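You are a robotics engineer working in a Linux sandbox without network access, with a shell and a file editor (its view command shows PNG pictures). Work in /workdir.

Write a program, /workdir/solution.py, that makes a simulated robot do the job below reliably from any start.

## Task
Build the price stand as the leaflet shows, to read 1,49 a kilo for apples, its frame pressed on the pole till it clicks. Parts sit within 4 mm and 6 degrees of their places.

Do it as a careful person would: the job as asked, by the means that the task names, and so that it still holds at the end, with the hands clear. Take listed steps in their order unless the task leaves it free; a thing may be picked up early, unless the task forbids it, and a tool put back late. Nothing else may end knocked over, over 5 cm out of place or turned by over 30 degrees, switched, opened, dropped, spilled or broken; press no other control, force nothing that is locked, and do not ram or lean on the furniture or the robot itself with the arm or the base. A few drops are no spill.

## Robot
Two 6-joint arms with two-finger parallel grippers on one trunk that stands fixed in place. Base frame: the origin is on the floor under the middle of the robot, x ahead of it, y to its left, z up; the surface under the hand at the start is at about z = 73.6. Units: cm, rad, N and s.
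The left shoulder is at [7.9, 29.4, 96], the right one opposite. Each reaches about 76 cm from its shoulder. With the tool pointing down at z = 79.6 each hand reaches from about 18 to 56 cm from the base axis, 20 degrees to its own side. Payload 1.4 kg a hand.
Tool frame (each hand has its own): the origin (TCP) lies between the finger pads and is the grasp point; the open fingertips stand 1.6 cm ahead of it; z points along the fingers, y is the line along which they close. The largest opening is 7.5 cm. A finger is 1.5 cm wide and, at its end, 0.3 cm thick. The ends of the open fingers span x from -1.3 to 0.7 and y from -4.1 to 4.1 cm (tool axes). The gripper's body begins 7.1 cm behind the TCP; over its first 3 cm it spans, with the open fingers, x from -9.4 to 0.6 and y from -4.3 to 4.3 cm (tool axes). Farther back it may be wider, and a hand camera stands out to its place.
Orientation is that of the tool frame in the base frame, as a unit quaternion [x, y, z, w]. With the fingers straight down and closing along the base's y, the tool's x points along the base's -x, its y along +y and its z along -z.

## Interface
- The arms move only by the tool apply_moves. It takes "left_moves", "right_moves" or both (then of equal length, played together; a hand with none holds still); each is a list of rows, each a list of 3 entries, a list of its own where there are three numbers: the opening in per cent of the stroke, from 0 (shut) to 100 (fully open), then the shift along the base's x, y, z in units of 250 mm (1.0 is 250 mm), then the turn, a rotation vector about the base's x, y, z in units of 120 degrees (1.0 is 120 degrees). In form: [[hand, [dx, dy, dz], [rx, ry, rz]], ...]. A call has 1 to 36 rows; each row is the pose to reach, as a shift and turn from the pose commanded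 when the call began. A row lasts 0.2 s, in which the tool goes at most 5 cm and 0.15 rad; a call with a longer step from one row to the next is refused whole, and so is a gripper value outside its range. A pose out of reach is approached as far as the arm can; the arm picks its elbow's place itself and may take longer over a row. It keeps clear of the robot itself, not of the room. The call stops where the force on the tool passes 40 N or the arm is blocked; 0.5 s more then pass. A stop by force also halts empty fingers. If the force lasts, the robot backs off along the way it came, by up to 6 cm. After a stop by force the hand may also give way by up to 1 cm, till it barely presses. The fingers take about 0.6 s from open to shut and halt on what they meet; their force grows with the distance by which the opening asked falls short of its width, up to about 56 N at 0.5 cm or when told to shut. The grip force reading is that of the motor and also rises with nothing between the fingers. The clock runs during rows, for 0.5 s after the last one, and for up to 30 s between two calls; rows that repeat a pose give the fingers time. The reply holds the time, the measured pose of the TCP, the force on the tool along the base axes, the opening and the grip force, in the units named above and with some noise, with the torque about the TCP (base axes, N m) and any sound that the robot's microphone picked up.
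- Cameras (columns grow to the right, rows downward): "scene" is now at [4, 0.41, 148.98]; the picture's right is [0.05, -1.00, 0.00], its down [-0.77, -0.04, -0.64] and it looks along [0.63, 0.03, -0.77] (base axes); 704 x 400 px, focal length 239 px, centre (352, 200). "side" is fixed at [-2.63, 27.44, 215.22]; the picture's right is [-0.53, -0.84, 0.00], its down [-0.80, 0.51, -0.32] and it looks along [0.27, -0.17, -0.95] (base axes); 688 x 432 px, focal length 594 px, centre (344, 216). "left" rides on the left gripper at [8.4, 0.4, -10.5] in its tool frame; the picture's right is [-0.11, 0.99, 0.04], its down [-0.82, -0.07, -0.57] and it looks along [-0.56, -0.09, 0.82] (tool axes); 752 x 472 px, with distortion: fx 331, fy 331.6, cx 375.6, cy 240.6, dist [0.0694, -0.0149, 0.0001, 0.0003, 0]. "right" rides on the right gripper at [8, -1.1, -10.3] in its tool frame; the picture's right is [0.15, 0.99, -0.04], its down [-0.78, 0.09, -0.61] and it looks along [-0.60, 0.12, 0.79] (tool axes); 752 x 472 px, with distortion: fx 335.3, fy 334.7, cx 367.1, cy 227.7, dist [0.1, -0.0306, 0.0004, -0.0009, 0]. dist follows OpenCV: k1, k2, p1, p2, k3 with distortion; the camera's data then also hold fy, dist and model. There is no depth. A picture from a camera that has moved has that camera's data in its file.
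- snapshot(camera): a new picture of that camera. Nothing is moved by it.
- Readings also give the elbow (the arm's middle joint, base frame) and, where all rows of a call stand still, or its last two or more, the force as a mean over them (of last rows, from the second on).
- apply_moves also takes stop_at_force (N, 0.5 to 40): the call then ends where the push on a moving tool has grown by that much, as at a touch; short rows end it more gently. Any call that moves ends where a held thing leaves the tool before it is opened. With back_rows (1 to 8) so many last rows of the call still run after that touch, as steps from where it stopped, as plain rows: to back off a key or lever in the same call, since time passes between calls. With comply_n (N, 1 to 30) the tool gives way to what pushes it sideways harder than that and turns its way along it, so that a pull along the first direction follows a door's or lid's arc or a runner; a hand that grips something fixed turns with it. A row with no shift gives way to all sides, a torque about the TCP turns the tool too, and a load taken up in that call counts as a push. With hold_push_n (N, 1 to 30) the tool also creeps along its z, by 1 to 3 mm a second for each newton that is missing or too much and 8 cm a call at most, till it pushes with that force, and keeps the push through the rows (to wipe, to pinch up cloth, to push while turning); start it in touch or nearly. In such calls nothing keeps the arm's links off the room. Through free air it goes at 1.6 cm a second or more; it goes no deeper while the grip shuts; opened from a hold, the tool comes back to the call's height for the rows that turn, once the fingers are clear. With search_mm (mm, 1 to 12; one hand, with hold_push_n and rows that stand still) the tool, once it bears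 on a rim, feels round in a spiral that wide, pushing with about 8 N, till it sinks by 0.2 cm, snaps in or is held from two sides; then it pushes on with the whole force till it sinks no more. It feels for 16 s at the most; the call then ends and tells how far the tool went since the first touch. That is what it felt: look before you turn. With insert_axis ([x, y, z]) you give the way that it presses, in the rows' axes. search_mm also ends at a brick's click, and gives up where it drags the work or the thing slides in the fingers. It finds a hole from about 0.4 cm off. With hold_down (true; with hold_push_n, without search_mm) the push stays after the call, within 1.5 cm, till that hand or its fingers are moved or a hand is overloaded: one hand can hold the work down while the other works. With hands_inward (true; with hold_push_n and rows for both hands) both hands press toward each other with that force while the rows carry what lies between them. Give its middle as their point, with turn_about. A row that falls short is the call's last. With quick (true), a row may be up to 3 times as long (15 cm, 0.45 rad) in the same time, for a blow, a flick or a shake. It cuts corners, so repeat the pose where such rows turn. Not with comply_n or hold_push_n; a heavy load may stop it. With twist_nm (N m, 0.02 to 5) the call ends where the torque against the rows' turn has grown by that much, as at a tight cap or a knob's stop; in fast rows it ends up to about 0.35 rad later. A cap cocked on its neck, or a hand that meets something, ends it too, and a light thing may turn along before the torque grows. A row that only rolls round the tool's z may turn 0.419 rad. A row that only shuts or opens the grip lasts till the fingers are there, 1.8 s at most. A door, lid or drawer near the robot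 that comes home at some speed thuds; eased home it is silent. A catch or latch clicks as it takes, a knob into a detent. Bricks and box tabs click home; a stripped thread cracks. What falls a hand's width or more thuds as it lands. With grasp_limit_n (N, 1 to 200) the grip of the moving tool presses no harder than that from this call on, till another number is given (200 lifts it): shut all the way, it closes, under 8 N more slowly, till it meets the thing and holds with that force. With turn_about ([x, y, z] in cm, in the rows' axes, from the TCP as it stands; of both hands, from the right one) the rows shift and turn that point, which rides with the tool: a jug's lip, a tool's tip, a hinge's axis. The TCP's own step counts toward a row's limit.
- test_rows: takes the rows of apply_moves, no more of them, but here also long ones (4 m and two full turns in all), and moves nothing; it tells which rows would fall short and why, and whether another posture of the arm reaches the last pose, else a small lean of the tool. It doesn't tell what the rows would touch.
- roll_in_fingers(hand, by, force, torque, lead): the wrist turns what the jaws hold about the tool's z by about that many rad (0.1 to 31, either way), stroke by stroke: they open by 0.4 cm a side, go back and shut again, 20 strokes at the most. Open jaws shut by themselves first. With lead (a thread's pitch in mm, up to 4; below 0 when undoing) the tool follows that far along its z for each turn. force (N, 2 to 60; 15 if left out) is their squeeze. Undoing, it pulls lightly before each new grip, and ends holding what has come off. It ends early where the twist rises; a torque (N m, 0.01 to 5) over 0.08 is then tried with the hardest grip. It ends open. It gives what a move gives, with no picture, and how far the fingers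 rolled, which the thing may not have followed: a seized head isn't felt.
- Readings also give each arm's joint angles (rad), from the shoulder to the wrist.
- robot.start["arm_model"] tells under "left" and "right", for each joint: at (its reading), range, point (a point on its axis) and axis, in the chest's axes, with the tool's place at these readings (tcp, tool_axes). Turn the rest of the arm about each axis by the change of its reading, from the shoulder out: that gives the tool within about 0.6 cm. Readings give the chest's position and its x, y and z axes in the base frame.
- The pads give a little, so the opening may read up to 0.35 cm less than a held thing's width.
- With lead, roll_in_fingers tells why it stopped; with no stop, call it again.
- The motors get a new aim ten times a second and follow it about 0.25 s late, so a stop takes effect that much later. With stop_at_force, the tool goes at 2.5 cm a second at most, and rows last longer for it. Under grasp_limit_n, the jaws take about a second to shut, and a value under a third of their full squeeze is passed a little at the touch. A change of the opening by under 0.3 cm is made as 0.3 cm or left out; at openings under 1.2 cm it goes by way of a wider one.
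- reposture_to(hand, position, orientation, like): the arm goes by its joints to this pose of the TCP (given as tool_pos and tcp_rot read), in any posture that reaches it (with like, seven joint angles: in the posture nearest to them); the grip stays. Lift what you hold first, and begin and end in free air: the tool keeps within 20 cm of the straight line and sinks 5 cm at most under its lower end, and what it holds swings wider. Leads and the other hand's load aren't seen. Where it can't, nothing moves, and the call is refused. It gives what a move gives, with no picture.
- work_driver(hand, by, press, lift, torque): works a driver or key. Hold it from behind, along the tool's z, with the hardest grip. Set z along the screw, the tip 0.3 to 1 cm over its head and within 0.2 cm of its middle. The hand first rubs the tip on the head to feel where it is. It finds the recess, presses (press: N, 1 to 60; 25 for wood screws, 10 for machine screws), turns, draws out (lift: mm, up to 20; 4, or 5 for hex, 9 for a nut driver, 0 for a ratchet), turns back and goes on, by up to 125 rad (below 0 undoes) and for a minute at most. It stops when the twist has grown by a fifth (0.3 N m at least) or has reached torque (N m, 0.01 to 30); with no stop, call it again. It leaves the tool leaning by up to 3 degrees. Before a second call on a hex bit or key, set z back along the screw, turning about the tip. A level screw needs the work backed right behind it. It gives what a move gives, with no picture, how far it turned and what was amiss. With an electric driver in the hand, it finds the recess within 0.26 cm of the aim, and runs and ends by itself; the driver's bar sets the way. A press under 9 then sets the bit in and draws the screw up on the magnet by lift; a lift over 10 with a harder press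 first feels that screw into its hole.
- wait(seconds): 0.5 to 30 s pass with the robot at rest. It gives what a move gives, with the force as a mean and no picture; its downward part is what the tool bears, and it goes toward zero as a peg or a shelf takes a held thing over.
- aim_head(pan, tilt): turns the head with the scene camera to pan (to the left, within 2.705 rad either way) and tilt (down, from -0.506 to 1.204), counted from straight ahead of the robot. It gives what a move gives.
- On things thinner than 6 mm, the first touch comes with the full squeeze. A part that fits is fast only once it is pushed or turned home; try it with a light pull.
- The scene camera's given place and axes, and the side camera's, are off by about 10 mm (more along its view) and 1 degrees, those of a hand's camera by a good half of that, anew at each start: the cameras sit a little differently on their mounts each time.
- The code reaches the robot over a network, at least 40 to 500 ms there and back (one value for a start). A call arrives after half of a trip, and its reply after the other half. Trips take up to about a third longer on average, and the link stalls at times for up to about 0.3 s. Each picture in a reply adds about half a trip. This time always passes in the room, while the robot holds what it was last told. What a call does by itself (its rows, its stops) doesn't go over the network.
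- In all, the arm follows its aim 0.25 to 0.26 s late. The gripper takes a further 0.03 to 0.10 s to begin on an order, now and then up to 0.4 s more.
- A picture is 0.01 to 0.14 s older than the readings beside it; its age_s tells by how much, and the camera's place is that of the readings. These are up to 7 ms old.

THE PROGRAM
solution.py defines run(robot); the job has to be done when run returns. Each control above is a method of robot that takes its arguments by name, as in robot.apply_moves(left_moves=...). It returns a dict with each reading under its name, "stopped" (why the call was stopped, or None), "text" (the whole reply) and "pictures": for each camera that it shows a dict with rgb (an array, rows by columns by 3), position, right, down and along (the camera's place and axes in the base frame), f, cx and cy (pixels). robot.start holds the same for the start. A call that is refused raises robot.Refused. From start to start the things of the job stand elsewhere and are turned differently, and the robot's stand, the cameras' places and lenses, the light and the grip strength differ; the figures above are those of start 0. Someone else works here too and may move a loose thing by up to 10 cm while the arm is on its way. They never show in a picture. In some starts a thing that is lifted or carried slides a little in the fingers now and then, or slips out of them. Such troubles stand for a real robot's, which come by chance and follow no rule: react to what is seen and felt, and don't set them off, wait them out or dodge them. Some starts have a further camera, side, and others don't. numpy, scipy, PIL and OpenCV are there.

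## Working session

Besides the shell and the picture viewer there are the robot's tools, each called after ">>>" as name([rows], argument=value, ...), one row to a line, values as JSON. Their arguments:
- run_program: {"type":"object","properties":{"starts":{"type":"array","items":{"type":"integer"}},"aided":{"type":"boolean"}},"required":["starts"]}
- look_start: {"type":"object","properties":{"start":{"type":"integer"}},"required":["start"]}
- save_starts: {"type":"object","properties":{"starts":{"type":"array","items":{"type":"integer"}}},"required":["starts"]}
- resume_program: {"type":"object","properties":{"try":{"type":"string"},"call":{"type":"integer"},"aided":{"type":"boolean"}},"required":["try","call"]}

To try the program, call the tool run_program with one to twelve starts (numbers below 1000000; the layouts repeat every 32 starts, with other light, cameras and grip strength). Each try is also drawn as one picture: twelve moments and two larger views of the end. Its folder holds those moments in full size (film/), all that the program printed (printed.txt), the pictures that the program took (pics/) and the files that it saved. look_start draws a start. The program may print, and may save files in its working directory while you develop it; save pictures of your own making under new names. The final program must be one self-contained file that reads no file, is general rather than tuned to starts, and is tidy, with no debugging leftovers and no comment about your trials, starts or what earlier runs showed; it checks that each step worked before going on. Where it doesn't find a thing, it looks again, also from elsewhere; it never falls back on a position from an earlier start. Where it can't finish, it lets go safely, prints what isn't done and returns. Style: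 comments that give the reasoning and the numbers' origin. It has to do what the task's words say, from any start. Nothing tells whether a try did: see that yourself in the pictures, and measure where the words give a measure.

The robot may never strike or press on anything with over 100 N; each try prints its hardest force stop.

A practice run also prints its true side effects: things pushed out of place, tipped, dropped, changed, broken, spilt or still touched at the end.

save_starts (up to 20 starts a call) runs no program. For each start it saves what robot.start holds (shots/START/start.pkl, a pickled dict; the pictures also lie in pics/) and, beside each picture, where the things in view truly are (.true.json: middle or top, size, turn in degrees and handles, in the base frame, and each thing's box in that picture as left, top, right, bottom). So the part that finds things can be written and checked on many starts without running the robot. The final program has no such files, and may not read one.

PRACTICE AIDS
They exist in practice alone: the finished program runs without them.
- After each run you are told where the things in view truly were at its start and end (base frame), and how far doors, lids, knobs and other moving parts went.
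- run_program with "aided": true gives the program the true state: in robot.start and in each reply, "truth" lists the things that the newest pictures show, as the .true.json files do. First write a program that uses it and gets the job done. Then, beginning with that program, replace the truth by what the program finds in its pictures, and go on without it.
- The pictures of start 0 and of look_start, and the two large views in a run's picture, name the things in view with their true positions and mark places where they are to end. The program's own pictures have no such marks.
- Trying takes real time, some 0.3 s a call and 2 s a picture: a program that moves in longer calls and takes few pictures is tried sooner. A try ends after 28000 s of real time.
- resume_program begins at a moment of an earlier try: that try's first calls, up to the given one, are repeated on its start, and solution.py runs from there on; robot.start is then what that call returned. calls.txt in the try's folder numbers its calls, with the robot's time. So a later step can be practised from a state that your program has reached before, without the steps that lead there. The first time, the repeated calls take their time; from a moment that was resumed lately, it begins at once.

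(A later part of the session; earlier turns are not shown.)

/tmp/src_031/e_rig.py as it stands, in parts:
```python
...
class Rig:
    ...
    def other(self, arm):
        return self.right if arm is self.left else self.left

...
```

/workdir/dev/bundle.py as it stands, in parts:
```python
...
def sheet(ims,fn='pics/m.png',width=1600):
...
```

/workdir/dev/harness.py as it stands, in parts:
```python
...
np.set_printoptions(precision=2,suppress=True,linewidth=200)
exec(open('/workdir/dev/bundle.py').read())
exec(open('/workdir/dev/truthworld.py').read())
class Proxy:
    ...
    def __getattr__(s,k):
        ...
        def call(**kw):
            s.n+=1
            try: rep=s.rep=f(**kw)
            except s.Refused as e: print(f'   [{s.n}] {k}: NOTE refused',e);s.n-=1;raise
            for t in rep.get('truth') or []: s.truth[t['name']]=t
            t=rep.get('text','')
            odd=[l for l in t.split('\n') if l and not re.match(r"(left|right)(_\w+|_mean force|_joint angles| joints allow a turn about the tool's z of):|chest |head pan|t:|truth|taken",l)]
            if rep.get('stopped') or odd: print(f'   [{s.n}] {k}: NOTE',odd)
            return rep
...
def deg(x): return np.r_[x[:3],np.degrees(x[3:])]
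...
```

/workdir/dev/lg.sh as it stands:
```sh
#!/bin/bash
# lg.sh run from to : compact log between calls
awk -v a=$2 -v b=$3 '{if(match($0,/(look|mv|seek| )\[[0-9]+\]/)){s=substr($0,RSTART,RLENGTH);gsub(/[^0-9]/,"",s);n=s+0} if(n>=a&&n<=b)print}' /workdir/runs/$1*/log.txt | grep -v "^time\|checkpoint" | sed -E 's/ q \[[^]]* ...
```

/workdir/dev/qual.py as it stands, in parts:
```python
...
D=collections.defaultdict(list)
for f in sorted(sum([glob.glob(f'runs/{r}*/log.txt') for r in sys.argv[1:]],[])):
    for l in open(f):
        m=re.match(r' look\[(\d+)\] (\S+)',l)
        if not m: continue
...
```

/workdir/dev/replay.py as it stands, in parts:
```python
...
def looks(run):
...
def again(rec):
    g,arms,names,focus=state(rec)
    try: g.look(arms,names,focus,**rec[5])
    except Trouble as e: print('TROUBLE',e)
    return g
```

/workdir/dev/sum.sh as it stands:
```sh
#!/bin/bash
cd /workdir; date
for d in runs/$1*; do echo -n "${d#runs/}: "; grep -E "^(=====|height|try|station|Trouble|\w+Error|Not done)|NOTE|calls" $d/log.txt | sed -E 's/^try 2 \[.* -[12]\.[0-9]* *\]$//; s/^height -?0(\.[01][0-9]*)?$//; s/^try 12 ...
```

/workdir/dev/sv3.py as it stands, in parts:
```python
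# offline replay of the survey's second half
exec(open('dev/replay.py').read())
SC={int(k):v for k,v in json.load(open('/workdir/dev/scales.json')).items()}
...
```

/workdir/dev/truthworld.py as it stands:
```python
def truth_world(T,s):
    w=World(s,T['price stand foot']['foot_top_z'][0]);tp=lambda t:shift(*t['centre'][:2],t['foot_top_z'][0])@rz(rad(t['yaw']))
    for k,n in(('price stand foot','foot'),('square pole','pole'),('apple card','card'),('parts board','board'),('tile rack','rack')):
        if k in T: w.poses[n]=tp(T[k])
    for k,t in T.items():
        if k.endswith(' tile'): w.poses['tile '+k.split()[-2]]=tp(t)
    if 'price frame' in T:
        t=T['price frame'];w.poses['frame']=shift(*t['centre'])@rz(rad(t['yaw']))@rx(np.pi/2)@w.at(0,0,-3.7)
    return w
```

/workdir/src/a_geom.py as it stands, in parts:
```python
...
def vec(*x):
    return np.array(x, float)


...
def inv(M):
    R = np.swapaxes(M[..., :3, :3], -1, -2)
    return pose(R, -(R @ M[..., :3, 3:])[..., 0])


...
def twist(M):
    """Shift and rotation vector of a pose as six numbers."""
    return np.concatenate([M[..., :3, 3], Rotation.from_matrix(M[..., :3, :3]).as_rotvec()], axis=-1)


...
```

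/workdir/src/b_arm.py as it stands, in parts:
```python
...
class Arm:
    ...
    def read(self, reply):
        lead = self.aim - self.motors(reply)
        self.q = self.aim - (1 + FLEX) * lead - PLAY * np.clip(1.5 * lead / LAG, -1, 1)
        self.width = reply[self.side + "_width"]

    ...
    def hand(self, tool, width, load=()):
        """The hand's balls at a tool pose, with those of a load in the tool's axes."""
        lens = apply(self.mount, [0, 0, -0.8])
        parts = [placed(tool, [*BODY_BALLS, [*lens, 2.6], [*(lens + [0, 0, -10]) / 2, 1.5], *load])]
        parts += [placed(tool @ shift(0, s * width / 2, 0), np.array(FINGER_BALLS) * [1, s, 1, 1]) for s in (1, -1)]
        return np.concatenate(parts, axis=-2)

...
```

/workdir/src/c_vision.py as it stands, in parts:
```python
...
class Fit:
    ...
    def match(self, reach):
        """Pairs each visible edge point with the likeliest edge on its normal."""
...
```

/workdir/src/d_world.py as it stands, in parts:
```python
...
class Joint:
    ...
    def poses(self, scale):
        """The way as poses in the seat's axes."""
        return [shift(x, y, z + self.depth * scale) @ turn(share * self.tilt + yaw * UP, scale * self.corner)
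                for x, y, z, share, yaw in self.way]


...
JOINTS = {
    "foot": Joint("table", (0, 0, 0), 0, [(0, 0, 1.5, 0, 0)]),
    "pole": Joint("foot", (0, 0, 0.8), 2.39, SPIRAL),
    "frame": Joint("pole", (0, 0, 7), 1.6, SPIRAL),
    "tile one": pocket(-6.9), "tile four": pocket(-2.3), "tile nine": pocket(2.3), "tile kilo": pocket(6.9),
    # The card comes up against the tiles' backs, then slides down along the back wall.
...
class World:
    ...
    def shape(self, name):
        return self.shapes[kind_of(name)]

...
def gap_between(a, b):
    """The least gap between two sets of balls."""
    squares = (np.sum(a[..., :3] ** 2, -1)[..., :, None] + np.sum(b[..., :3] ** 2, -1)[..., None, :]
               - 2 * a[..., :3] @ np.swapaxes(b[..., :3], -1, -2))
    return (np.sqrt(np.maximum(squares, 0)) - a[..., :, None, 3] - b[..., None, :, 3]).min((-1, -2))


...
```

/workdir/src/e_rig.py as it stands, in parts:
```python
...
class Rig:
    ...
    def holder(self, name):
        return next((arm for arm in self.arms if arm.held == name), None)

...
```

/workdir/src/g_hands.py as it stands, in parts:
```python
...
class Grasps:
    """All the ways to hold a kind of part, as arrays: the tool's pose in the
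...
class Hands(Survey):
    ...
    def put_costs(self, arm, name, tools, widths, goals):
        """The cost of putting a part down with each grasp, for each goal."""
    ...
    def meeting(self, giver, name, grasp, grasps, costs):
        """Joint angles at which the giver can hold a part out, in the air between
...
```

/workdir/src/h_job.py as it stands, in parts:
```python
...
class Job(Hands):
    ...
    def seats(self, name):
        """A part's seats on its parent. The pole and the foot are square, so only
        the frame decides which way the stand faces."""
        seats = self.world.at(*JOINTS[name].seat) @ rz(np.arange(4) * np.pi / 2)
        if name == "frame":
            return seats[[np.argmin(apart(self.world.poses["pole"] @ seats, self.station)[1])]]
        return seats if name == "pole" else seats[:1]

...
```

>>> run_program(starts=[171,172,175,176,177,178,179,180,181,182,183,184])

```text
start 171: the program ran to its end; ended at 292 s after 116 calls; force stops 0; side effects: none; picture: runs/040_start171/film.png
truly, at the start (base frame, cm): price stand foot middle [51.1, 1.1, 75.6], turned 175.0 degrees; square pole middle [45.7, 14.6, 79.2], turned -81.0 degrees; figure one tile middle [40.0, -31.7, 77.9], turned -78.0 degrees; figure four tile middle [47.6, -30.1, 77.9], turned -78.0 degrees; figure nine tile middle [44.7, -16.5, 77.9], turned -78.0 degrees; kilo tile middle [38.1, -16.8, 77.9], turned -72.0 degrees; apple card middle [49.9, 28.4, 81.1], turned -89.0 degrees; price frame middle [73.9, 31.8, 75.2], turned 93.0 degrees; figure seven tile middle [38.6, -24.9, 77.9], turned -78.0 degrees; parts board middle [45.6, 25.5, 75.7], turned -89.0 degrees; tile rack middle [42.5, -24.0, 75.5], turned -78.0 degrees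; figure six tile middle [46.2, -23.3, 77.9], turned -78.0 degrees
truly, at the end (base frame, cm): price stand foot middle [28.1, 5.6, 75.6], turned 46.0 degrees; square pole middle [28.1, 5.6, 79.0], turned -44.0 degrees; figure one tile middle [40.0, -31.7, 77.9], turned -78.0 degrees; figure four tile middle [47.6, -30.1, 77.9], turned -78.0 degrees; figure nine tile middle [44.7, -16.5, 77.9], turned -78.0 degrees; kilo tile middle [38.1, -16.8, 77.9], turned -72.0 degrees; apple card middle [50.1, 28.4, 81.1], turned -90.0 degrees; price frame middle [69.9, 30.7, 75.2], turned 101.0 degrees; figure seven tile middle [38.6, -24.9, 77.9], turned -78.0 degrees; parts board middle [45.6, 25.5, 75.7], turned -90.0 degrees

start 172: the program ran to its end; ended at 757 s after 320 calls; force stops 0; side effects: none; picture: runs/040_start172/film.png
truly, at the start (base frame, cm): price stand foot middle [45.6, -2.8, 75.2], turned -3.0 degrees; square pole middle [51.3, 16.9, 78.9], turned -84.0 degrees; figure one tile middle [52.9, -36.3, 77.5], turned -79.0 degrees; figure four tile middle [60.9, -34.7, 77.5], turned -79.0 degrees; figure nine tile middle [50.1, -21.9, 77.5], turned -79.0 degrees; kilo tile middle [58.4, -20.3, 77.5], turned -79.0 degrees; apple card middle [56.1, 31.4, 80.9], turned -91.0 degrees; price frame middle [65.5, 22.9, 74.7], turned 92.0 degrees; figure seven tile middle [51.5, -29.1, 77.5], turned -79.0 degrees; parts board middle [51.5, 28.4, 75.3], turned -91.0 degrees; tile rack middle [55.6, -28.3, 75.0], turned -79.0 degrees; figure six tile middle [59.8, -27.5, 77.5], turned -79.0 degrees
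truly, at the end (base frame, cm): price stand foot middle [32.1, 0.1, 75.2], turned 66.0 degrees; square pole middle [32.2, 0.1, 78.7], turned -113.0 degrees; figure one tile middle [25.5, 2.4, 87.3], turned -23.0 degrees; figure four tile middle [29.8, 0.6, 87.3], turned -23.0 degrees; figure nine tile middle [34.0, -1.3, 87.3], turned -23.0 degrees; kilo tile middle [38.4, -3.2, 87.3], turned -23.0 degrees; apple card middle [32.2, 0.4, 90.7], turned -23.0 degrees; price frame middle [32.2, 0.1, 85.3], turned -23.0 degrees; parts board middle [51.3, 28.4, 75.3], turned -91.0 degrees; figure seven tile middle [51.5, -28.7, 77.5], turned -82.0 degrees

start 175: the program ran to its end; ended at 957 s after 329 calls; force stops 0; side effects: none; picture: runs/040_start175/film.png
truly, at the start (base frame, cm): price stand foot middle [35.7, 9.7, 76.0], turned -6.0 degrees; square pole middle [45.5, 22.0, 79.6], turned 160.0 degrees; figure one tile middle [51.9, -15.6, 78.2], turned 68.0 degrees; figure four tile middle [46.6, -28.6, 78.2], turned -112.0 degrees; figure nine tile middle [44.9, -12.8, 78.2], turned -112.0 degrees; kilo tile middle [39.7, -25.8, 78.2], turned 68.0 degrees; apple card middle [55.8, 32.2, 81.4], turned -118.0 degrees; price frame middle [40.8, 34.8, 76.1], turned -19.0 degrees; figure seven tile middle [42.3, -19.3, 78.2], turned -112.0 degrees; tile rack middle [45.8, -20.7, 75.8], turned -112.0 degrees; figure six tile middle [49.2, -22.1, 78.2], turned -112.0 degrees; parts board middle [50.6, 31.7, 76.1], turned -118.0 degrees; leaflet middle [73.3, -0.3, 87.7], turned -93.0 degrees
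truly, at the end (base frame, cm): price stand foot middle [32.2, 2.3, 76.0], turned -114.0 degrees; square pole middle [32.3, 2.2, 79.4], turned 156.0 degrees; figure one tile middle [26.0, 4.5, 87.5], turned -24.0 degrees; figure four tile middle [30.0, 2.7, 87.5], turned -24.0 degrees; figure nine tile middle [34.1, 0.9, 87.5], turned -24.0 degrees; kilo tile middle [38.1, -1.0, 87.5], turned -24.0 degrees; apple card middle [20.8, -37.9, 74.6], turned 90.0 degrees; price frame middle [32.3, 2.2, 85.6], turned -24.0 degrees; parts board middle [50.6, 31.7, 76.1], turned -118.0 degrees

start 176: the program ran to its end; ended at 695 s after 306 calls; force stops 0; side effects: none; picture: runs/040_start176/film.png
truly, at the start (base frame, cm): price stand foot middle [44.6, 1.5, 75.5], turned -135.0 degrees; square pole middle [44.4, 16.5, 79.5], turned -99.0 degrees; figure one tile middle [37.8, -29.1, 78.0], turned -127.0 degrees; figure four tile middle [44.5, -34.2, 78.0], turned -127.0 degrees; figure nine tile middle [47.0, -16.5, 78.0], turned -127.0 degrees; kilo tile middle [54.1, -21.9, 78.0], turned -127.0 degrees; apple card middle [50.3, 31.6, 81.7], turned -94.0 degrees; price frame middle [57.7, 24.5, 75.0], turned 87.0 degrees; figure seven tile middle [42.3, -22.8, 78.0], turned -127.0 degrees; parts board middle [45.2, 28.7, 75.6], turned -94.0 degrees; tile rack middle [45.9, -25.4, 75.3], turned -127.0 degrees; figure six tile middle [49.4, -28.1, 78.0], turned -127.0 degrees
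truly, at the end (base frame, cm): price stand foot middle [28.3, -1.9, 75.5], turned 134.0 degrees; square pole middle [28.3, -1.9, 79.3], turned -136.0 degrees; figure one tile middle [22.7, 3.1, 88.4], turned -46.0 degrees; figure four tile middle [26.1, -0.4, 88.4], turned -46.0 degrees; figure nine tile middle [29.6, -4.0, 88.4], turned -46.0 degrees; kilo tile middle [33.1, -7.6, 88.4], turned -46.0 degrees; apple card middle [28.4, -1.7, 92.1], turned -46.0 degrees; price frame middle [28.3, -1.9, 86.3], turned -46.0 degrees; parts board middle [45.3, 28.7, 75.6], turned -94.0 degrees; figure six tile middle [49.5, -28.1, 78.0], turned -127.0 degrees; figure seven tile middle [42.3, -22.8, 78.0], turned -127.0 degrees; tile rack middle [45.9, -25.5, 75.3], turned -127.0 degrees

start 177: the program ran to its end; ended at 344 s after 105 calls; force stops 0; side effects: none; picture: runs/040_start177/film.png
truly, at the start (base frame, cm): price stand foot middle [45.1, 5.5, 75.8], turned -105.0 degrees; square pole middle [57.1, 21.4, 79.5], turned 1.0 degrees; figure one tile middle [39.4, -24.4, 78.1], turned -64.0 degrees; figure four tile middle [46.6, -20.9, 78.1], turned -64.0 degrees; figure nine tile middle [33.1, -11.3, 78.1], turned -64.0 degrees; kilo tile middle [40.4, -7.8, 78.1], turned -64.0 degrees; apple card middle [63.0, 35.3, 81.5], turned -96.0 degrees; price frame middle [48.0, 32.5, 75.9], turned -120.0 degrees; figure seven tile middle [36.2, -17.8, 78.1], turned -64.0 degrees; figure six tile middle [43.5, -14.4, 78.1], turned -64.0 degrees; tile rack middle [40.0, -16.0, 75.6], turned -64.0 degrees; parts board middle [58.2, 32.7, 75.9], turned -96.0 degrees
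truly, at the end (base frame, cm): price stand foot middle [45.1, 5.5, 75.8], turned -105.0 degrees; square pole middle [45.1, 5.5, 79.3], turned -15.0 degrees; figure one tile middle [39.4, -24.4, 78.1], turned -64.0 degrees; figure four tile middle [46.6, -20.9, 78.1], turned -64.0 degrees; figure nine tile middle [33.1, -11.3, 78.1], turned -64.0 degrees; kilo tile middle [40.4, -7.8, 78.1], turned -64.0 degrees; apple card middle [63.4, 38.7, 82.8], turned -94.0 degrees; price frame middle [21.8, -14.8, 75.3], turned 77.0 degrees; figure seven tile middle [36.2, -17.8, 78.1], turned -64.0 degrees

start 178: the program ran to its end; ended at 758 s after 298 calls; force stops 0; side effects: none; picture: runs/040_start178/film.png
truly, at the start (base frame, cm): price stand foot middle [29.0, 11.5, 75.3], turned 178.0 degrees; square pole middle [42.1, 28.2, 79.1], turned -163.0 degrees; figure one tile middle [40.6, -20.8, 77.7], turned -108.0 degrees; figure four tile middle [48.4, -23.4, 77.7], turned -108.0 degrees; figure nine tile middle [45.2, -6.6, 77.7], turned -108.0 degrees; kilo tile middle [53.4, -9.3, 77.7], turned -108.0 degrees; apple card middle [40.8, 43.7, 81.2], turned -68.0 degrees; price frame middle [29.5, 33.3, 75.4], turned -80.0 degrees; figure seven tile middle [42.9, -13.7, 77.7], turned -108.0 degrees; tile rack middle [47.0, -15.1, 75.1], turned -108.0 degrees; figure six tile middle [51.0, -16.4, 77.7], turned -108.0 degrees; parts board middle [37.6, 39.1, 75.4], turned -68.0 degrees; leaflet middle [65.7, 16.6, 86.9], turned -79.0 degrees
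truly, at the end (base frame, cm): price stand foot middle [26.8, 0.1, 75.3], turned -156.0 degrees; square pole middle [26.8, 0.1, 78.9], turned 115.0 degrees; figure one tile middle [23.3, 6.3, 87.6], turned -65.0 degrees; figure four tile middle [25.3, 2.1, 87.6], turned -65.0 degrees; figure nine tile middle [27.3, -2.2, 87.6], turned -65.0 degrees; kilo tile middle [29.3, -6.6, 87.6], turned -65.0 degrees; apple card middle [27.1, 0.2, 91.1], turned -65.0 degrees; price frame middle [26.8, 0.1, 85.6], turned -65.0 degrees; parts board middle [37.7, 39.1, 75.4], turned -68.0 degrees

start 179: the program ran to its end; ended at 1060 s after 368 calls; force stops 0; side effects: none; picture: runs/040_start179/film.png
truly, at the start (base frame, cm): price stand foot middle [57.9, -0.6, 75.7], turned 98.0 degrees; square pole middle [57.8, 22.5, 79.1], turned -64.0 degrees; figure one tile middle [40.2, -26.2, 77.8], turned -120.0 degrees; figure four tile middle [46.6, -29.9, 77.8], turned -120.0 degrees; figure nine tile middle [46.8, -14.6, 77.8], turned -119.0 degrees; kilo tile middle [53.3, -18.4, 77.8], turned -120.0 degrees; apple card middle [53.4, 32.9, 80.9], turned -70.0 degrees; price frame middle [38.9, 12.9, 75.2], turned -138.0 degrees; figure seven tile middle [43.5, -20.4, 77.8], turned -120.0 degrees; tile rack middle [46.6, -22.2, 75.5], turned -120.0 degrees; figure six tile middle [49.9, -24.1, 77.8], turned -120.0 degrees; parts board middle [53.6, 28.8, 75.8], turned -61.0 degrees
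truly, at the end (base frame, cm): price stand foot middle [27.5, -10.8, 75.7], turned -155.0 degrees; square pole middle [27.5, -10.8, 78.9], turned -155.0 degrees; figure one tile middle [24.4, -5.2, 86.7], turned -65.0 degrees; figure four tile middle [26.2, -9.1, 86.7], turned -65.0 degrees; figure nine tile middle [28.0, -12.9, 86.7], turned -65.0 degrees; kilo tile middle [29.7, -16.7, 86.7], turned -65.0 degrees; apple card middle [27.8, -10.6, 89.8], turned -65.0 degrees; price frame middle [27.5, -10.8, 84.8], turned -65.0 degrees

start 180: the program ran to its end; ended at 815 s after 318 calls; force stops 0; side effects: none; picture: runs/040_start180/film.png
truly, at the start (base frame, cm): price stand foot middle [46.8, 7.9, 76.0], turned -95.0 degrees; square pole middle [47.9, 30.2, 79.9], turned 152.0 degrees; figure one tile middle [45.4, -26.5, 78.4], turned -82.0 degrees; figure four tile middle [53.6, -25.4, 78.4], turned -82.0 degrees; figure nine tile middle [43.4, -11.4, 78.4], turned -82.0 degrees; kilo tile middle [51.8, -10.2, 78.4], turned -82.0 degrees; apple card middle [59.3, 38.0, 81.9], turned -122.0 degrees; price frame middle [42.2, 46.3, 75.9], turned 18.0 degrees; figure seven tile middle [44.4, -18.9, 78.4], turned -82.0 degrees; parts board middle [53.6, 37.8, 76.1], turned -122.0 degrees; tile rack middle [48.5, -18.4, 75.7], turned -82.0 degrees; figure six tile middle [52.8, -17.8, 78.4], turned -82.0 degrees
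truly, at the end (base frame, cm): price stand foot middle [27.7, 2.0, 76.0], turned -66.0 degrees; square pole middle [27.7, 2.0, 79.7], turned 115.0 degrees; figure one tile middle [24.1, 8.4, 88.6], turned -65.0 degrees; figure four tile middle [26.2, 4.0, 88.6], turned -65.0 degrees; figure nine tile middle [28.2, -0.4, 88.6], turned -65.0 degrees; kilo tile middle [30.3, -4.9, 88.6], turned -65.0 degrees; apple card middle [27.9, 2.1, 92.1], turned 115.0 degrees; price frame middle [27.7, 2.0, 86.5], turned -65.0 degrees; parts board middle [53.7, 37.8, 76.1], turned -122.0 degrees

start 181: the program ran to its end; ended at 966 s after 371 calls; force stops 0; side effects: none; picture: runs/040_start181/film.png
truly, at the start (base frame, cm): price stand foot middle [38.3, -8.1, 76.1], turned -3.0 degrees; square pole middle [57.7, 3.0, 79.8], turned 89.0 degrees; figure one tile middle [43.2, -32.5, 78.4], turned -137.0 degrees; figure four tile middle [48.7, -38.4, 78.4], turned -137.0 degrees; figure nine tile middle [53.9, -22.5, 78.4], turned -137.0 degrees; kilo tile middle [59.4, -28.5, 78.4], turned -137.0 degrees; apple card middle [63.9, 16.9, 81.8], turned -97.0 degrees; price frame middle [49.3, 27.5, 76.1], turned 32.0 degrees; figure six tile middle [54.1, -33.5, 78.4], turned -137.0 degrees; figure seven tile middle [48.5, -27.5, 78.4], turned -137.0 degrees; parts board middle [59.0, 14.4, 76.2], turned -97.0 degrees; tile rack middle [51.4, -30.6, 75.8], turned -137.0 degrees
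truly, at the end (base frame, cm): price stand foot middle [32.0, -1.4, 76.1], turned 115.0 degrees; square pole middle [32.0, -1.4, 79.6], turned 25.0 degrees; figure one tile middle [28.7, 4.8, 88.1], turned -65.0 degrees; figure four tile middle [30.6, 0.5, 88.1], turned -65.0 degrees; figure nine tile middle [32.5, -3.6, 88.1], turned -65.0 degrees; kilo tile middle [34.5, -8.0, 88.1], turned -65.0 degrees; apple card middle [32.4, -1.2, 91.5], turned -65.0 degrees; price frame middle [32.0, -1.4, 86.1], turned -65.0 degrees; figure seven tile middle [48.6, -27.5, 78.4], turned -137.0 degrees; figure six tile middle [54.1, -33.5, 78.4], turned -137.0 degrees; tile rack middle [51.4, -30.6, 75.8], turned -137.0 degrees

start 182: the program ran to its end; ended at 973 s after 386 calls; force stops 0; side effects: none; picture: runs/040_start182/film.png
truly, at the start (base frame, cm): price stand foot middle [40.2, 7.6, 76.2], turned 143.0 degrees; square pole middle [42.2, 29.1, 80.2], turned -162.0 degrees; figure one tile middle [39.3, -23.5, 78.7], turned -115.0 degrees; figure four tile middle [47.1, -27.1, 78.7], turned -115.0 degrees; figure nine tile middle [45.5, -9.3, 78.7], turned -115.0 degrees; kilo tile middle [53.6, -13.0, 78.7], turned -115.0 degrees; apple card middle [43.6, 45.2, 82.3], turned -77.0 degrees; price frame middle [32.1, 34.7, 76.6], turned -159.0 degrees; figure seven tile middle [42.3, -16.3, 78.7], turned -115.0 degrees; tile rack middle [46.3, -18.2, 76.0], turned -115.0 degrees; figure six tile middle [50.3, -20.0, 78.7], turned -115.0 degrees; parts board middle [39.6, 41.0, 76.3], turned -77.0 degrees; leaflet middle [68.0, 10.3, 87.7], turned -86.0 degrees
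truly, at the end (base frame, cm): price stand foot middle [27.5, -0.5, 76.2], turned 115.0 degrees; square pole middle [27.5, -0.5, 80.0], turned 115.0 degrees; figure one tile middle [23.9, 5.9, 89.0], turned -65.0 degrees; figure four tile middle [25.9, 1.4, 89.0], turned -65.0 degrees; figure nine tile middle [28.0, -3.0, 89.0], turned -65.0 degrees; kilo tile middle [30.1, -7.5, 89.0], turned -65.0 degrees; apple card middle [27.8, -0.3, 92.6], turned -65.0 degrees; price frame middle [27.5, -0.5, 86.9], turned -65.0 degrees; parts board middle [40.4, 40.9, 76.3], turned -75.0 degrees

start 183: the program ran to its end; ended at 678 s after 231 calls; force stops 0; side effects: none; picture: runs/040_start183/film.png
truly, at the start (base frame, cm): price stand foot middle [35.7, 6.3, 75.5], turned -176.0 degrees; square pole middle [45.3, 34.9, 79.1], turned 45.0 degrees; figure one tile middle [50.0, -6.4, 77.7], turned -96.0 degrees; figure four tile middle [57.5, -7.2, 77.7], turned -96.0 degrees; figure nine tile middle [51.5, 7.5, 77.7], turned -96.0 degrees; kilo tile middle [59.0, 6.7, 77.7], turned -96.0 degrees; apple card middle [39.8, 47.1, 81.0], turned -51.0 degrees; price frame middle [34.5, 30.0, 75.5], turned 69.0 degrees; parts board middle [38.4, 43.5, 75.6], turned -51.0 degrees; figure seven tile middle [50.8, 0.5, 77.7], turned -96.0 degrees; tile rack middle [54.5, 0.1, 75.3], turned -96.0 degrees; figure six tile middle [58.3, -0.3, 77.7], turned -96.0 degrees; leaflet middle [72.5, 21.5, 87.2], turned -81.0 degrees
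truly, at the end (base frame, cm): price stand foot middle [48.2, -5.5, 75.5], turned -178.0 degrees; square pole middle [48.2, -5.5, 78.9], turned -87.0 degrees; figure one tile middle [56.5, -9.4, 77.7], turned -88.0 degrees; figure four tile middle [64.2, -9.0, 77.7], turned -88.0 degrees; figure nine tile middle [56.2, 4.4, 77.7], turned -88.0 degrees; kilo tile middle [63.6, 4.9, 77.7], turned -88.0 degrees; apple card middle [39.8, 47.1, 81.0], turned -51.0 degrees; price frame middle [48.2, -5.5, 85.1], turned -87.0 degrees; parts board middle [38.4, 43.5, 75.6], turned -51.0 degrees

start 184: the program ran to its end; ended at 646 s after 279 calls; force stops 0; side effects: none; picture: runs/040_start184/film.png
truly, at the start (base frame, cm): price stand foot middle [49.3, 7.1, 74.8], turned 40.0 degrees; square pole middle [41.5, 25.1, 78.5], turned 80.0 degrees; figure one tile middle [43.4, -22.7, 77.1], turned -88.0 degrees; figure four tile middle [51.1, -22.5, 77.1], turned -88.0 degrees; figure nine tile middle [43.0, -8.4, 77.1], turned -88.0 degrees; kilo tile middle [50.7, -8.2, 77.1], turned -88.0 degrees; apple card middle [48.4, 38.3, 80.5], turned -100.0 degrees; price frame middle [65.9, 20.9, 74.3], turned 92.0 degrees; parts board middle [43.5, 36.2, 74.9], turned -100.0 degrees; figure seven tile middle [43.2, -15.6, 77.1], turned -88.0 degrees; tile rack middle [47.1, -15.5, 74.6], turned -88.0 degrees; figure six tile middle [50.9, -15.3, 77.1], turned -88.0 degrees
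truly, at the end (base frame, cm): price stand foot middle [28.4, 6.5, 74.8], turned 45.0 degrees; square pole middle [28.3, 6.5, 78.3], turned 46.0 degrees; figure one tile middle [23.0, 10.8, 86.7], turned -44.0 degrees; figure four tile middle [26.4, 7.7, 86.7], turned -44.0 degrees; figure nine tile middle [29.6, 4.6, 86.7], turned -44.0 degrees; kilo tile middle [32.9, 1.4, 86.7], turned -44.0 degrees; apple card middle [28.5, 6.6, 90.0], turned -44.0 degrees; price frame middle [28.3, 6.5, 84.7], turned -44.0 degrees; parts board middle [43.5, 36.2, 74.9], turned -100.0 degrees
```

```bash
cd /workdir && dev/sum.sh 040
```

```text
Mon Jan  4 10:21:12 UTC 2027
040_start171: |su |fo |po |fr  [82] ['heard: thud', 'stopped in row 8 (left hand): the held thing left the tool; the commanded pose is now the measured one'] ! the left arm was stopped (stopped in row 8 (left hand): the held thing left the tool; the commanded pose is now the measured one |fr ! the frame can't be seen where expected |fr ! no free way for the left arm |fr ! the frame can't be seen where expected |fr ! the frame can't be seen where expected Not done: frame, tile one, tile four, tile nine, tile kilo, card, check time 371 calls 116 
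040_start172: |su |fo |po |fr |on |fo |ni |ki |ca height -0.29 |ch time 922 calls 320 
040_start175: |su |fo |po |fr ! the frame can't be seen where expected |fr |on |fo |ni |ki |ca ! the left hand can't reach that far |ca ! the card and the frame can't be seen where expected |ca ! the card and the frame can't be seen where expected |ca ! the card and the frame can't be seen where expected |ca ! the card and the frame can't be seen where expected Not done: card, check time 1271 calls 329 
040_start176: |su |fo |po |fr ! the frame can't be seen where expected |fr |on |fo |ni |ki |ca |ch time 956 calls 306 
040_start177: |su |fo |po |fr ! the frame and the pole can't be seen where expected |fr  [68] ['the left forearm leant on something, up to 33 N', 'stops so far: 1', 'stopped in row 28 (left hand): the arm was blocked;   [69] reposture_to: NOTE ['stops so far: 1']  [70] reposture_to: NOTE ['stops so far: 1'] ! the left arm was stopped (stopped in row 28 (left hand): the arm was blocked; the commanded pose is now the measured one) |fr  [71] ['stops so far: 1']  [72] ['stops so far: 1']  [73] aim_head: NOTE ['stops so far: 1']  [75] ['the left forearm leant on something, up to 11 N', 'stops so far: 2', 'stopped in row 28 (left hand): the arm was blocked (  [76] reposture_to: NOTE ['stops so far: 2']  [77] reposture_to: NOTE ['stops so far: 2'] ! the left arm was stopped (stopped in row 28 (left hand): the arm was blocked (forearm on something outside); the commanded pose  |fr  [78] ['stops so far: 2']  [79] ['stops so far: 2']  [80] aim_head: NOTE ['stops so far: 2']  [82] ['stops so far: 2']  [83] ['stops so far: 2'] ! the frame can't be seen where expected |fr  [85] ['stops so far: 2']  [86] ['stops so far: 2']  [87] ['stops so far: 2']  [88] aim_head: NOTE ['stops so far: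 2']  [90] ['the left forearm leant on something, up to 8 N', 'stops so far: 2']  [91] ['stops so far: 2'] ! the frame and the pole can't be seen where expected Not done: frame, tile one, tile four, tile nine, tile kilo, card, check  [94] ['stops so far: 2']  [95] ['stops so far: 2']  [96] ['stops so far: 2']  [97] ['stops so far: 2']  [98] ['stops so far: 2']  [99] ['stops so far: 2']  [100] ['stops so far: 2']  [101] ['stops so far: 2']  [102] ['stops so far: 2']  [103] ['stops so far: 2']  [104] ['stops so far: 2']  [105] ['stops so far: 2'] time 459 calls 105 
040_start178: |su |fo |po |fr try 17 |on |fo |ni |ki |ca height -0.39 |ch height -0.26 time 944 calls 298 
040_start179: |su ! the tile nine can't be told from the others |su ! the tile one can't be told from the others |su |fo |po |fr try 2 [0.18 1.1 0.03] try 2 [0.35 0.72 0.01] try 2 [ 0.14 0.37 -0.02] |on |fo |ni |ki |ca |ch time 1396 calls 368 
040_start180: |su |fo |po |fr |on |fo |ni |ki |ca |ch time 1016 calls 318 
040_start181: |su |fo |po |fr ! the frame can't be seen where expected |fr  [97] ['heard: thud', 'stopped in row 21 (left hand): the held thing left the tool; the commanded pose is now the measured one'] ! the left arm was stopped (stopped in row 21 (left hand): the held thing left the tool; the commanded pose is now the measured on |fr  [116] ['stopped in row 7 (right hand): the held thing left the tool; the commanded pose is now the measured one'] ! the right arm was stopped (stopped in row 7 (right hand): the held thing left the tool; the commanded pose is now the measured o |fr |on |fo |ni |ki |ca height -0.21 |ch time 1185 calls 371 
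040_start182: |su |fo |po try 2 [-0.3 0.49 0.02] |fr |on |fo |ni |ki |ca ! the card can't be seen where expected |ca ! the card can't be seen where expected |ca height -0.22 |ch time 1219 calls 386 
040_start183: |su |fo |po |fr ! the frame and the pole can't be seen where expected |fr |on ! the tile one can't be seen where expected |on ! the tile one can't be found |on ! the tile one can't be found |on ! the tile one can't be found |on |fo ! no hand can reach the tile four |fo ! no hand can reach the tile four |fo ! the tile four can't be found |fo ! the tile four can't be found |fo ! the tile four can't be found Not done: tile four, tile nine, tile kilo, card, check time 836 calls 231 
040_start184: |su |fo |po |fr |on |fo |ni |ki |ca height -0.27 |ch time 944 calls 279 
```

```bash
cd /workdir && sed -i "s/|chest |head pan|t:|truth|taken/|chest |head pan|t:|truth|taken|stops so far/" dev/harness.py; for s in 171 175 176 177 181 182 183; do echo "-- $s"; grep -B1 "seen where" runs/040_start$s/log.txt | grep look | sed -E 's/([0-9]\.[0-9])[0-9]([] ])/\1\2/g; s/ +/ /g; s/\[ /[/g; s/ \]/]/g; s/ d[lr]\[.*//' | cut -c1-200; done; cat > /tmp/a.py <<'E'
import re,glob,subprocess,cv2,numpy as np,sys
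exec(open('/workdir/dev/bundle.py').read());ims=[]
for s in sys.argv[2:]:
    d=glob.glob(f'runs/*start{s}')[-1];L=open(d+'/log.txt').read().split('\n');cs=[int(re.match(r' look\[(\d+)',a).group(1)) for a,b in zip(L,L[1:]) if 'seen where' in b and a.startswith(' look')]
    for c in cs[:int(sys.argv[1])]:
        for f in sorted(glob.glob(f'{d}/k{c:03d}[lr].jpg')):
            im=cv2.imread(f)[...,::-1];k=min(330/im.shape[0],520/im.shape[1]);im=cv2.resize(im,None,fx=k,fy=k,interpolation=cv2.INTER_AREA).copy();cv2.putText(im,f'{s}:{f[-8:-4]}',(2,14),0,.5,(255,0,255),2);ims.append(im)
sheet(ims,width=1800)
E
cp /tmp/a.py dev/bad.py; python3 dev/bad.py 2 171 175 176 177 181 182 183
```

```text
-- 171
 look[92] l doubt[0.7] 1.5s S[0.0, 0.0] frame:0.0
 look[106] l doubt[0.7] 1.5s S[0.0, 0.0] frame:0.0
 look[114] l doubt[0.7] 1.3s S[0.0, 0.0] frame:0.0
-- 175
 look[72] l doubt[1.0] 3.5s S[0.23, 0.2] frame:0.2
 look[280] l+r doubt[0.35, 0.2] 10.4s S[0.25, 0.2] foot:0.88/0.0 pole:0.72/0.1 frame:0.69/0.1 one:0.50/0.0 four:0.48/0.4 nine:0.47/0.4 kilo:0.51/0.4 card:0.42/0.7
 look[291] l+r doubt[0.41, 0.2] 7.5s S[0.24, 0.2] foot:0.89/0.0 pole:0.72/0.1 frame:0.69/0.1 one:0.46/0.0 four:0.48/0.4 nine:0.51/0.4 kilo:0.49/0.2 card:0.33/0.6
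 look[302] l+r doubt[0.37, 0.2] 9.2s S[0.24, 0.2] foot:0.87/0.0 pole:0.67/0.1 frame:0.71/0.1 one:0.51/0.1 four:0.52/0.4 nine:0.51/0.4 kilo:0.58/0.2 card:0.21/0.7
 look[313] l+r doubt[0.35, 0.2] 7.8s S[0.22, 0.1] foot:0.88/0.0 pole:0.63/0.1 frame:0.69/0.1 one:0.53/0.0 four:0.52/0.4 nine:0.49/0.3 kilo:0.57/0.2 card:0.30/0.4
-- 176
 look[65] l doubt[1.0] 1.6s S[0.0, 0.0] frame:0.9
-- 177
 look[62] l+r doubt[1.0, 1.0] 9.9s S[0.2, 0.1] foot:0.85/0.4 pole:0.75/0.8 frame:0.16/0.2
 look[84] l doubt[1.0] 2.3s S[0.2, 0.2] frame:0.2
 look[93] l+r doubt[1.0, 1.0] 7.9s S[0.14, 0.1] foot:0.89/0.7 pole:0.69/0.7 frame:0.14/0.1
-- 181
 look[90] r+l doubt[0.34, 0.2] 3.7s S[0.37, 0.2] frame:0.37/0.8
-- 182
 look[305] l+r doubt[0.5, 0.2] 5.5s S[0.22, 0.2] foot:0.00/0.4 pole:0.00/0.4 frame:0.78/0.6 card:0.24/0.2 one:0.00/0.4 four:0.00/0.5 nine:0.82/0.3 kilo:0.92/0.4
 look[311] r doubt[1.0] 3.6s S[0.28, 0.2] foot:0.5 pole:0.7 frame:0.5 card:0.2 one:0.4 four:0.6 nine:0.6 kilo:0.5
 look[329] r doubt[0.3] 1.1s S[0.0, 0.0] card:0.0
-- 183
 look[64] l+r doubt[1.0, 1.0] 11.6s S[0.01, 0.0] foot:0.01/0.0 pole:0.01/0.0 frame:0.44/0.5
 look[115] r doubt[1.0] 5.5s S[0.39, 0.3] rack:0.5 one:0.3 four:0.7 nine:0.7 kilo:0.4 six:0.5 seven:0.5
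```

View /workdir/pics/m.png

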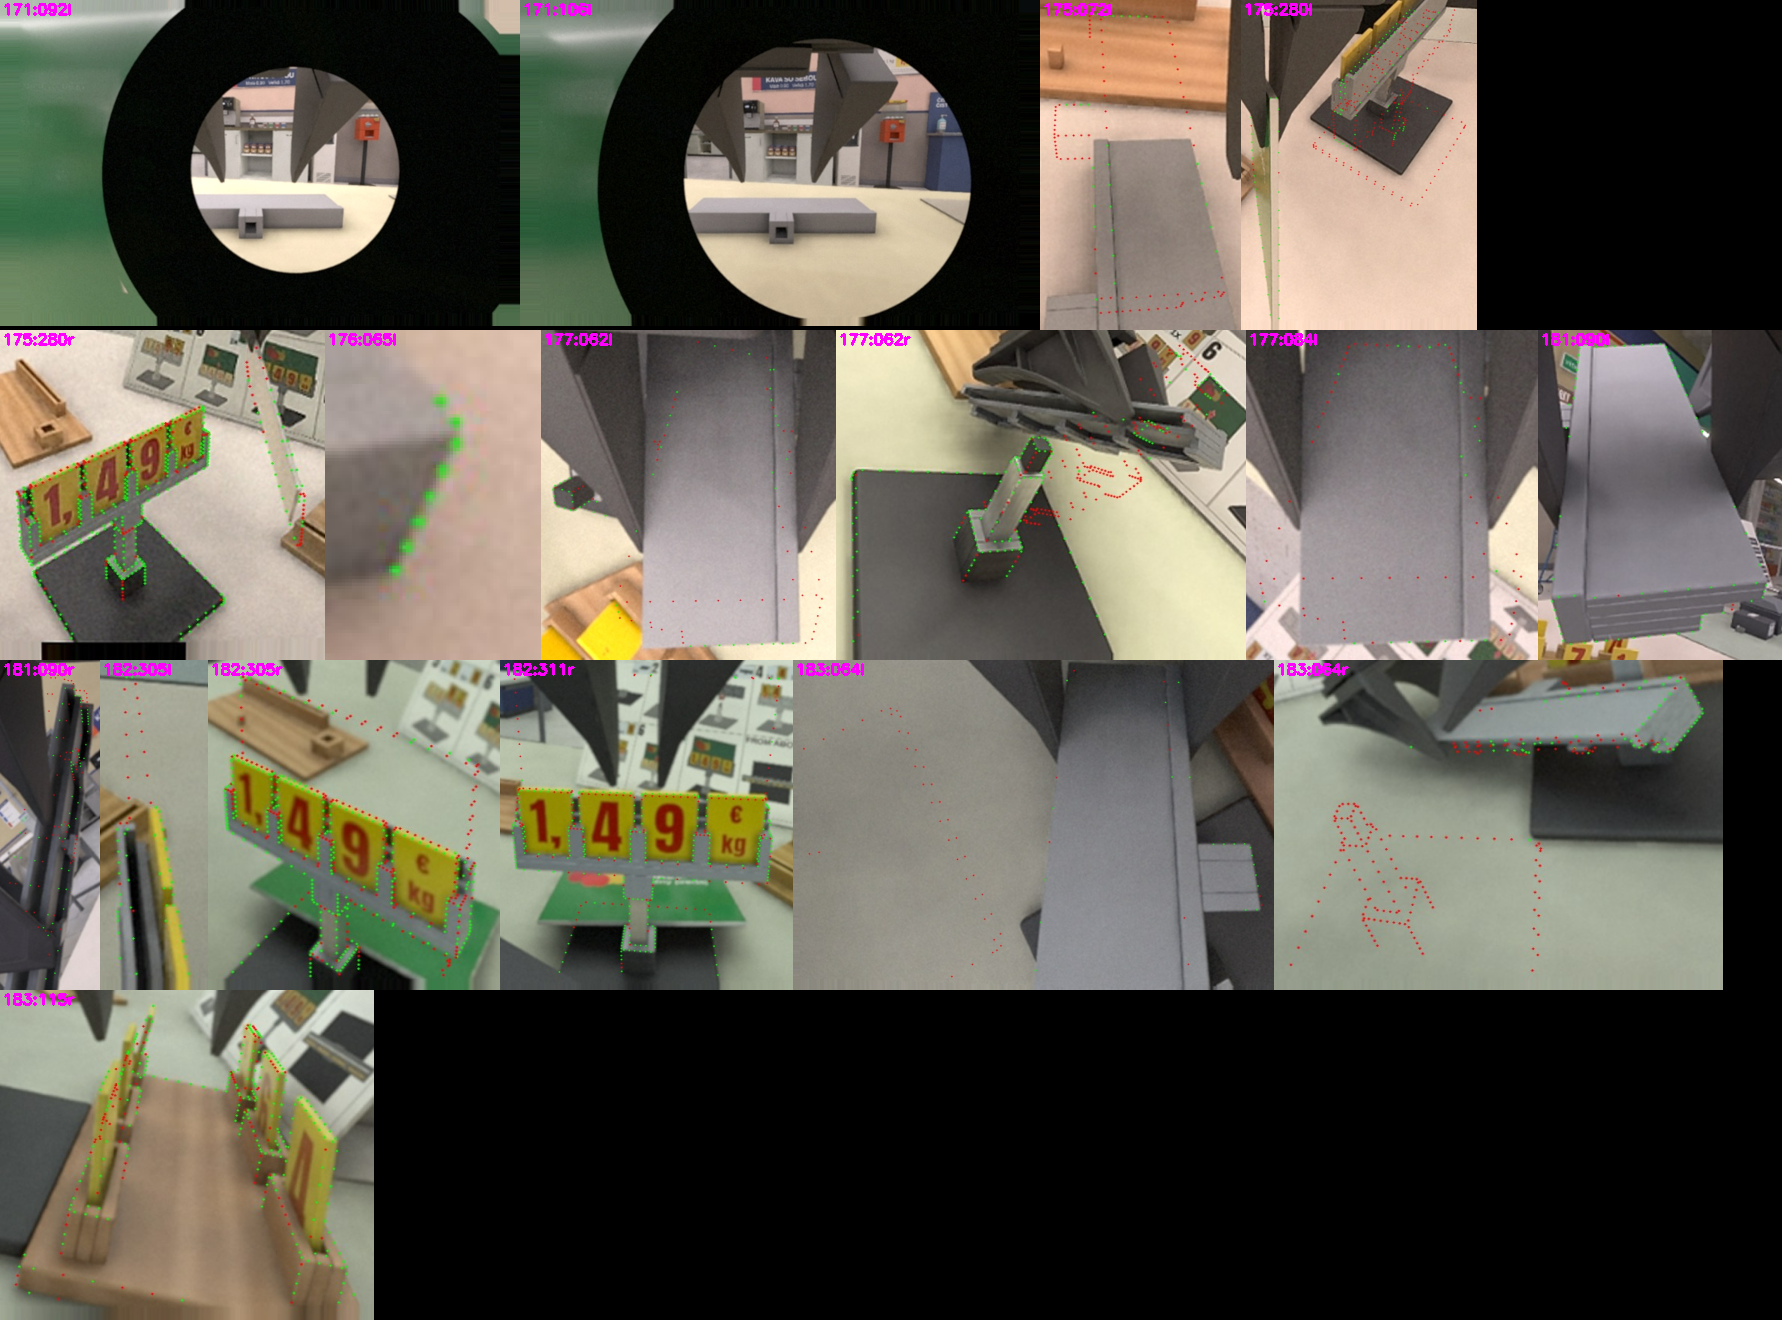

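```bash
cd /workdir && cat > /tmp/a.py <<'E'
exec(open('dev/replay.py').read())
for r,c,name in(('175',272,'card'),('177',60,'frame'),('183',62,'frame')):
    L=looks('*start'+r);k=max(k for k in L if k<c and len(L[k][2])==1);g=again(L[k]);w=g.world;a=g.holder(name)
    G=Grasps(w,name);goals=w.poses[JOINTS[name].parent]@g.seats(name)
    theirs=g.put_costs(a.other,name,G.tool,G.width,goals).min(0)
    print(r,k,g.daring,a.side,'off',deg(twist(a.in_hand@a.grasp)),'grasp',a.grasp[:3,3],a.grasp[:3,2],'own',g.put_costs(a,name,inv(a.in_hand)[None],vec(a.width),goals).min(),'theirs',np.isfinite(theirs).sum())
    for gr in (a.grasp,inv(a.in_hand)):
        gap=gap_between(a.hand(gr,6),a.other.hand(G.tool,G.opening));t=time.time()
        print('  gap',np.sort(gap[np.isfinite(theirs)])[::-1][:4],[g.meeting(a,name,gr,G,theirs) is not None for _ in range(6)],time.time()-t)
E
python3 /tmp/a.py; dev/lg.sh 040_start175 262 281 260
```

```text
175 264 0 left off [ 0.24 -0.04 -0.34 -0.65 -0.92 -0.01] grasp [ 7.53  0.   11.04] [-0.5  -0.   -0.87] own inf theirs 7
  gap [4.61 4.44 4.44 4.44] [True, True, True, True, True, True] 0.1169893741607666
  gap [4.05 4.04 4.04 4.01] [False, False, False, False, False, False] 0.2658994197845459
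177 58 0 left off [ 0.    0.   -0.05 -0.16  0.13 -0.36] grasp [5.55 1.01 4.74] [-0.34 -0.94  0.  ] own inf theirs 1
  gap [3.22] [False, False, False, False, False, False] 0.08930587768554688
  gap [3.17] [False, False, True, False, False, True] 0.0855708122253418
183 59 0 left off [-0.05 -0.01  0.   -0.04 -0.86  0.32] grasp [-5.38  0.98  4.59] [ 0. -1.  0.] own inf theirs 2
  gap [2.08 1.2 ] [False, False, False, True, True, True] 0.10285043716430664
  gap [2.03 1.16] [True, False, True, False, True, True] 0.10182404518127441
 mv[262] l grip 0.0 miss [0.0 0.0 -0.0] F [0.1, 0.5, 1.5]
 mv[263] l trace 3.5 miss [-0.1 0.0 -0.1] F [-0.5, -0.5, -2.7]
 look[264] l S[0.6] card:0.7 board:0.6 dl[-0.1 0.0 -0.2 -0.1 -0.3 0.0] d_card[0.0 -0.1 0.4 -0.7 1.0 0.3]
 mv[266] l travel 31.5 miss [14.1 -8.3 -5.3] F [1.9, -0.3, -0.6]
 mv[267] r travel 46.6 miss [-0.1 -0.1 -0.0] F [0.9, 2.5, 1.7]
 look[269] l+r S[0.7] foot:0.89/0.8 pole:0.62/0.5 frame:0.70/0.7 one:0.52/0.0 four:0.56/0.1 nine:0.55/0.9 kilo:0.58/0.9 card:0.70/0.7 dl[0.5 0.5 0.0 0.7 0.5 -0.4] dr[0.0 0.0 -0.8 -0.2 0.0 -0.8] d_card[0.4 -0.3 -0.4 1.2 -0.6 -0.0] d_frame[-0.1 0.2 0.0 -0.0 -0.3
off [19.1 -3.0 -2.9 0.6 -31.3 49.7]
Trouble with the card: the left hand can't reach that far
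===== card
 mv[270] l grip 0.0 miss [0.0 -0.1 -0.2] F [2.3, -2.2, -0.2]
 mv[271] r travel 46.6 miss [0.0 -0.1 0.2] F [-1.3, 1.6, -1.4]
 mv[273] l travel 62.7 miss [-0.0 -0.1 -0.0] F [2.1, 2.2, 1.5]
 cand foot [33.5 1.8 73.5] yaw -114 up 1.0 col 0.9 edge 0.60
 cand foot [33.5 1.8 73.5] yaw -114 up 1.0 col 0.9 edge 0.60
 cand foot [33.5 1.9 73.5] yaw -114 up 1.0 col 0.9 edge 0.59
 cand foot [33.6 1.8 73.6] yaw -116 up 1.0 col 0.9 edge 0.46
 cand foot [33.5 1.8 73.5] yaw -114 up 1.0 col 0.9 edge 0.60
 cand foot [33.6 1.8 73.5] yaw -114 up 1.0 col 0.9 edge 0.60
 cand foot [33.5 1.9 73.5] yaw -114 up 1.0 col 0.9 edge 0.56
 seek[275] foot scene True 2.1s table
 cand board [52.1 32.2 73.6] yaw 62 up 1.0 col 0.7 edge 0.43
 cand board [52.2 32.3 73.6] yaw -117 up 1.0 col 0.7 edge 0.70
 cand board [52.1 32.2 73.6] yaw 62 up 1.0 col 0.7 edge 0.43
 cand board [52.2 32.3 73.6] yaw -117 up 1.0 col 0.7 edge 0.70
 cand board [52.1 32.2 73.6] yaw 62 up 1.0 col 0.7 edge 0.43
 cand board [52.2 32.2 73.6] yaw -117 up 1.0 col 0.7 edge 0.70
 cand board [52.2 32.2 73.6] yaw -117 up 1.0 col 0.7 edge 0.70
 seek[275] board scene True 0.9s table
 cand rack [47.4 -21.5 73.6] yaw -112 up 1.0 col 0.7 edge 0.56
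 cand rack [47.5 -21.5 73.6] yaw -111 up 1.0 col 0.7 edge 0.57
 cand rack [47.5 -21.5 73.6] yaw -111 up 1.0 col 0.7 edge 0.57
 cand rack [47.5 -21.5 73.6] yaw -112 up 1.0 col 0.7 edge 0.55
 cand rack [47.5 -21.5 73.6] yaw -111 up 1.0 col 0.7 edge 0.57
 cand rack [47.5 -21.5 73.6] yaw -111 up 1.0 col 0.7 edge 0.56
 cand rack [47.4 -21.5 73.6] yaw -112 up 1.0 col 0.7 edge 0.56
 seek[275] rack scene True 0.8s table
 mv[277] l travel 48.9 miss [14.8 -8.5 -4.5] F [1.7, -0.2, 0.2]
 mv[278] r travel 46.6 miss [-0.0 -0.0 0.0] F [1.5, 1.9, 2.6]
 look[280] l+r S[0.25, 0.2] foot:0.88/0.0 pole:0.72/0.1 frame:0.69/0.1 one:0.50/0.0 four:0.48/0.4 nine:0.47/0.4 kilo:0.51/0.4 card:0.42/0.7 dl[0. 0. 0. 0. 0. 0.] dr[0. 0. 0. 0. 0. 0.] d_card[0. 0. 0. 0. 0. -0.] d_frame[0. 0. 0. 0. 0. 0.]
Trouble with the card: the card and the frame can't be seen where expected
===== card
 mv[281] l grip 0.0 miss [-0.2 0.2 -0.9] F [1.3, -2.0, 0.3]
```

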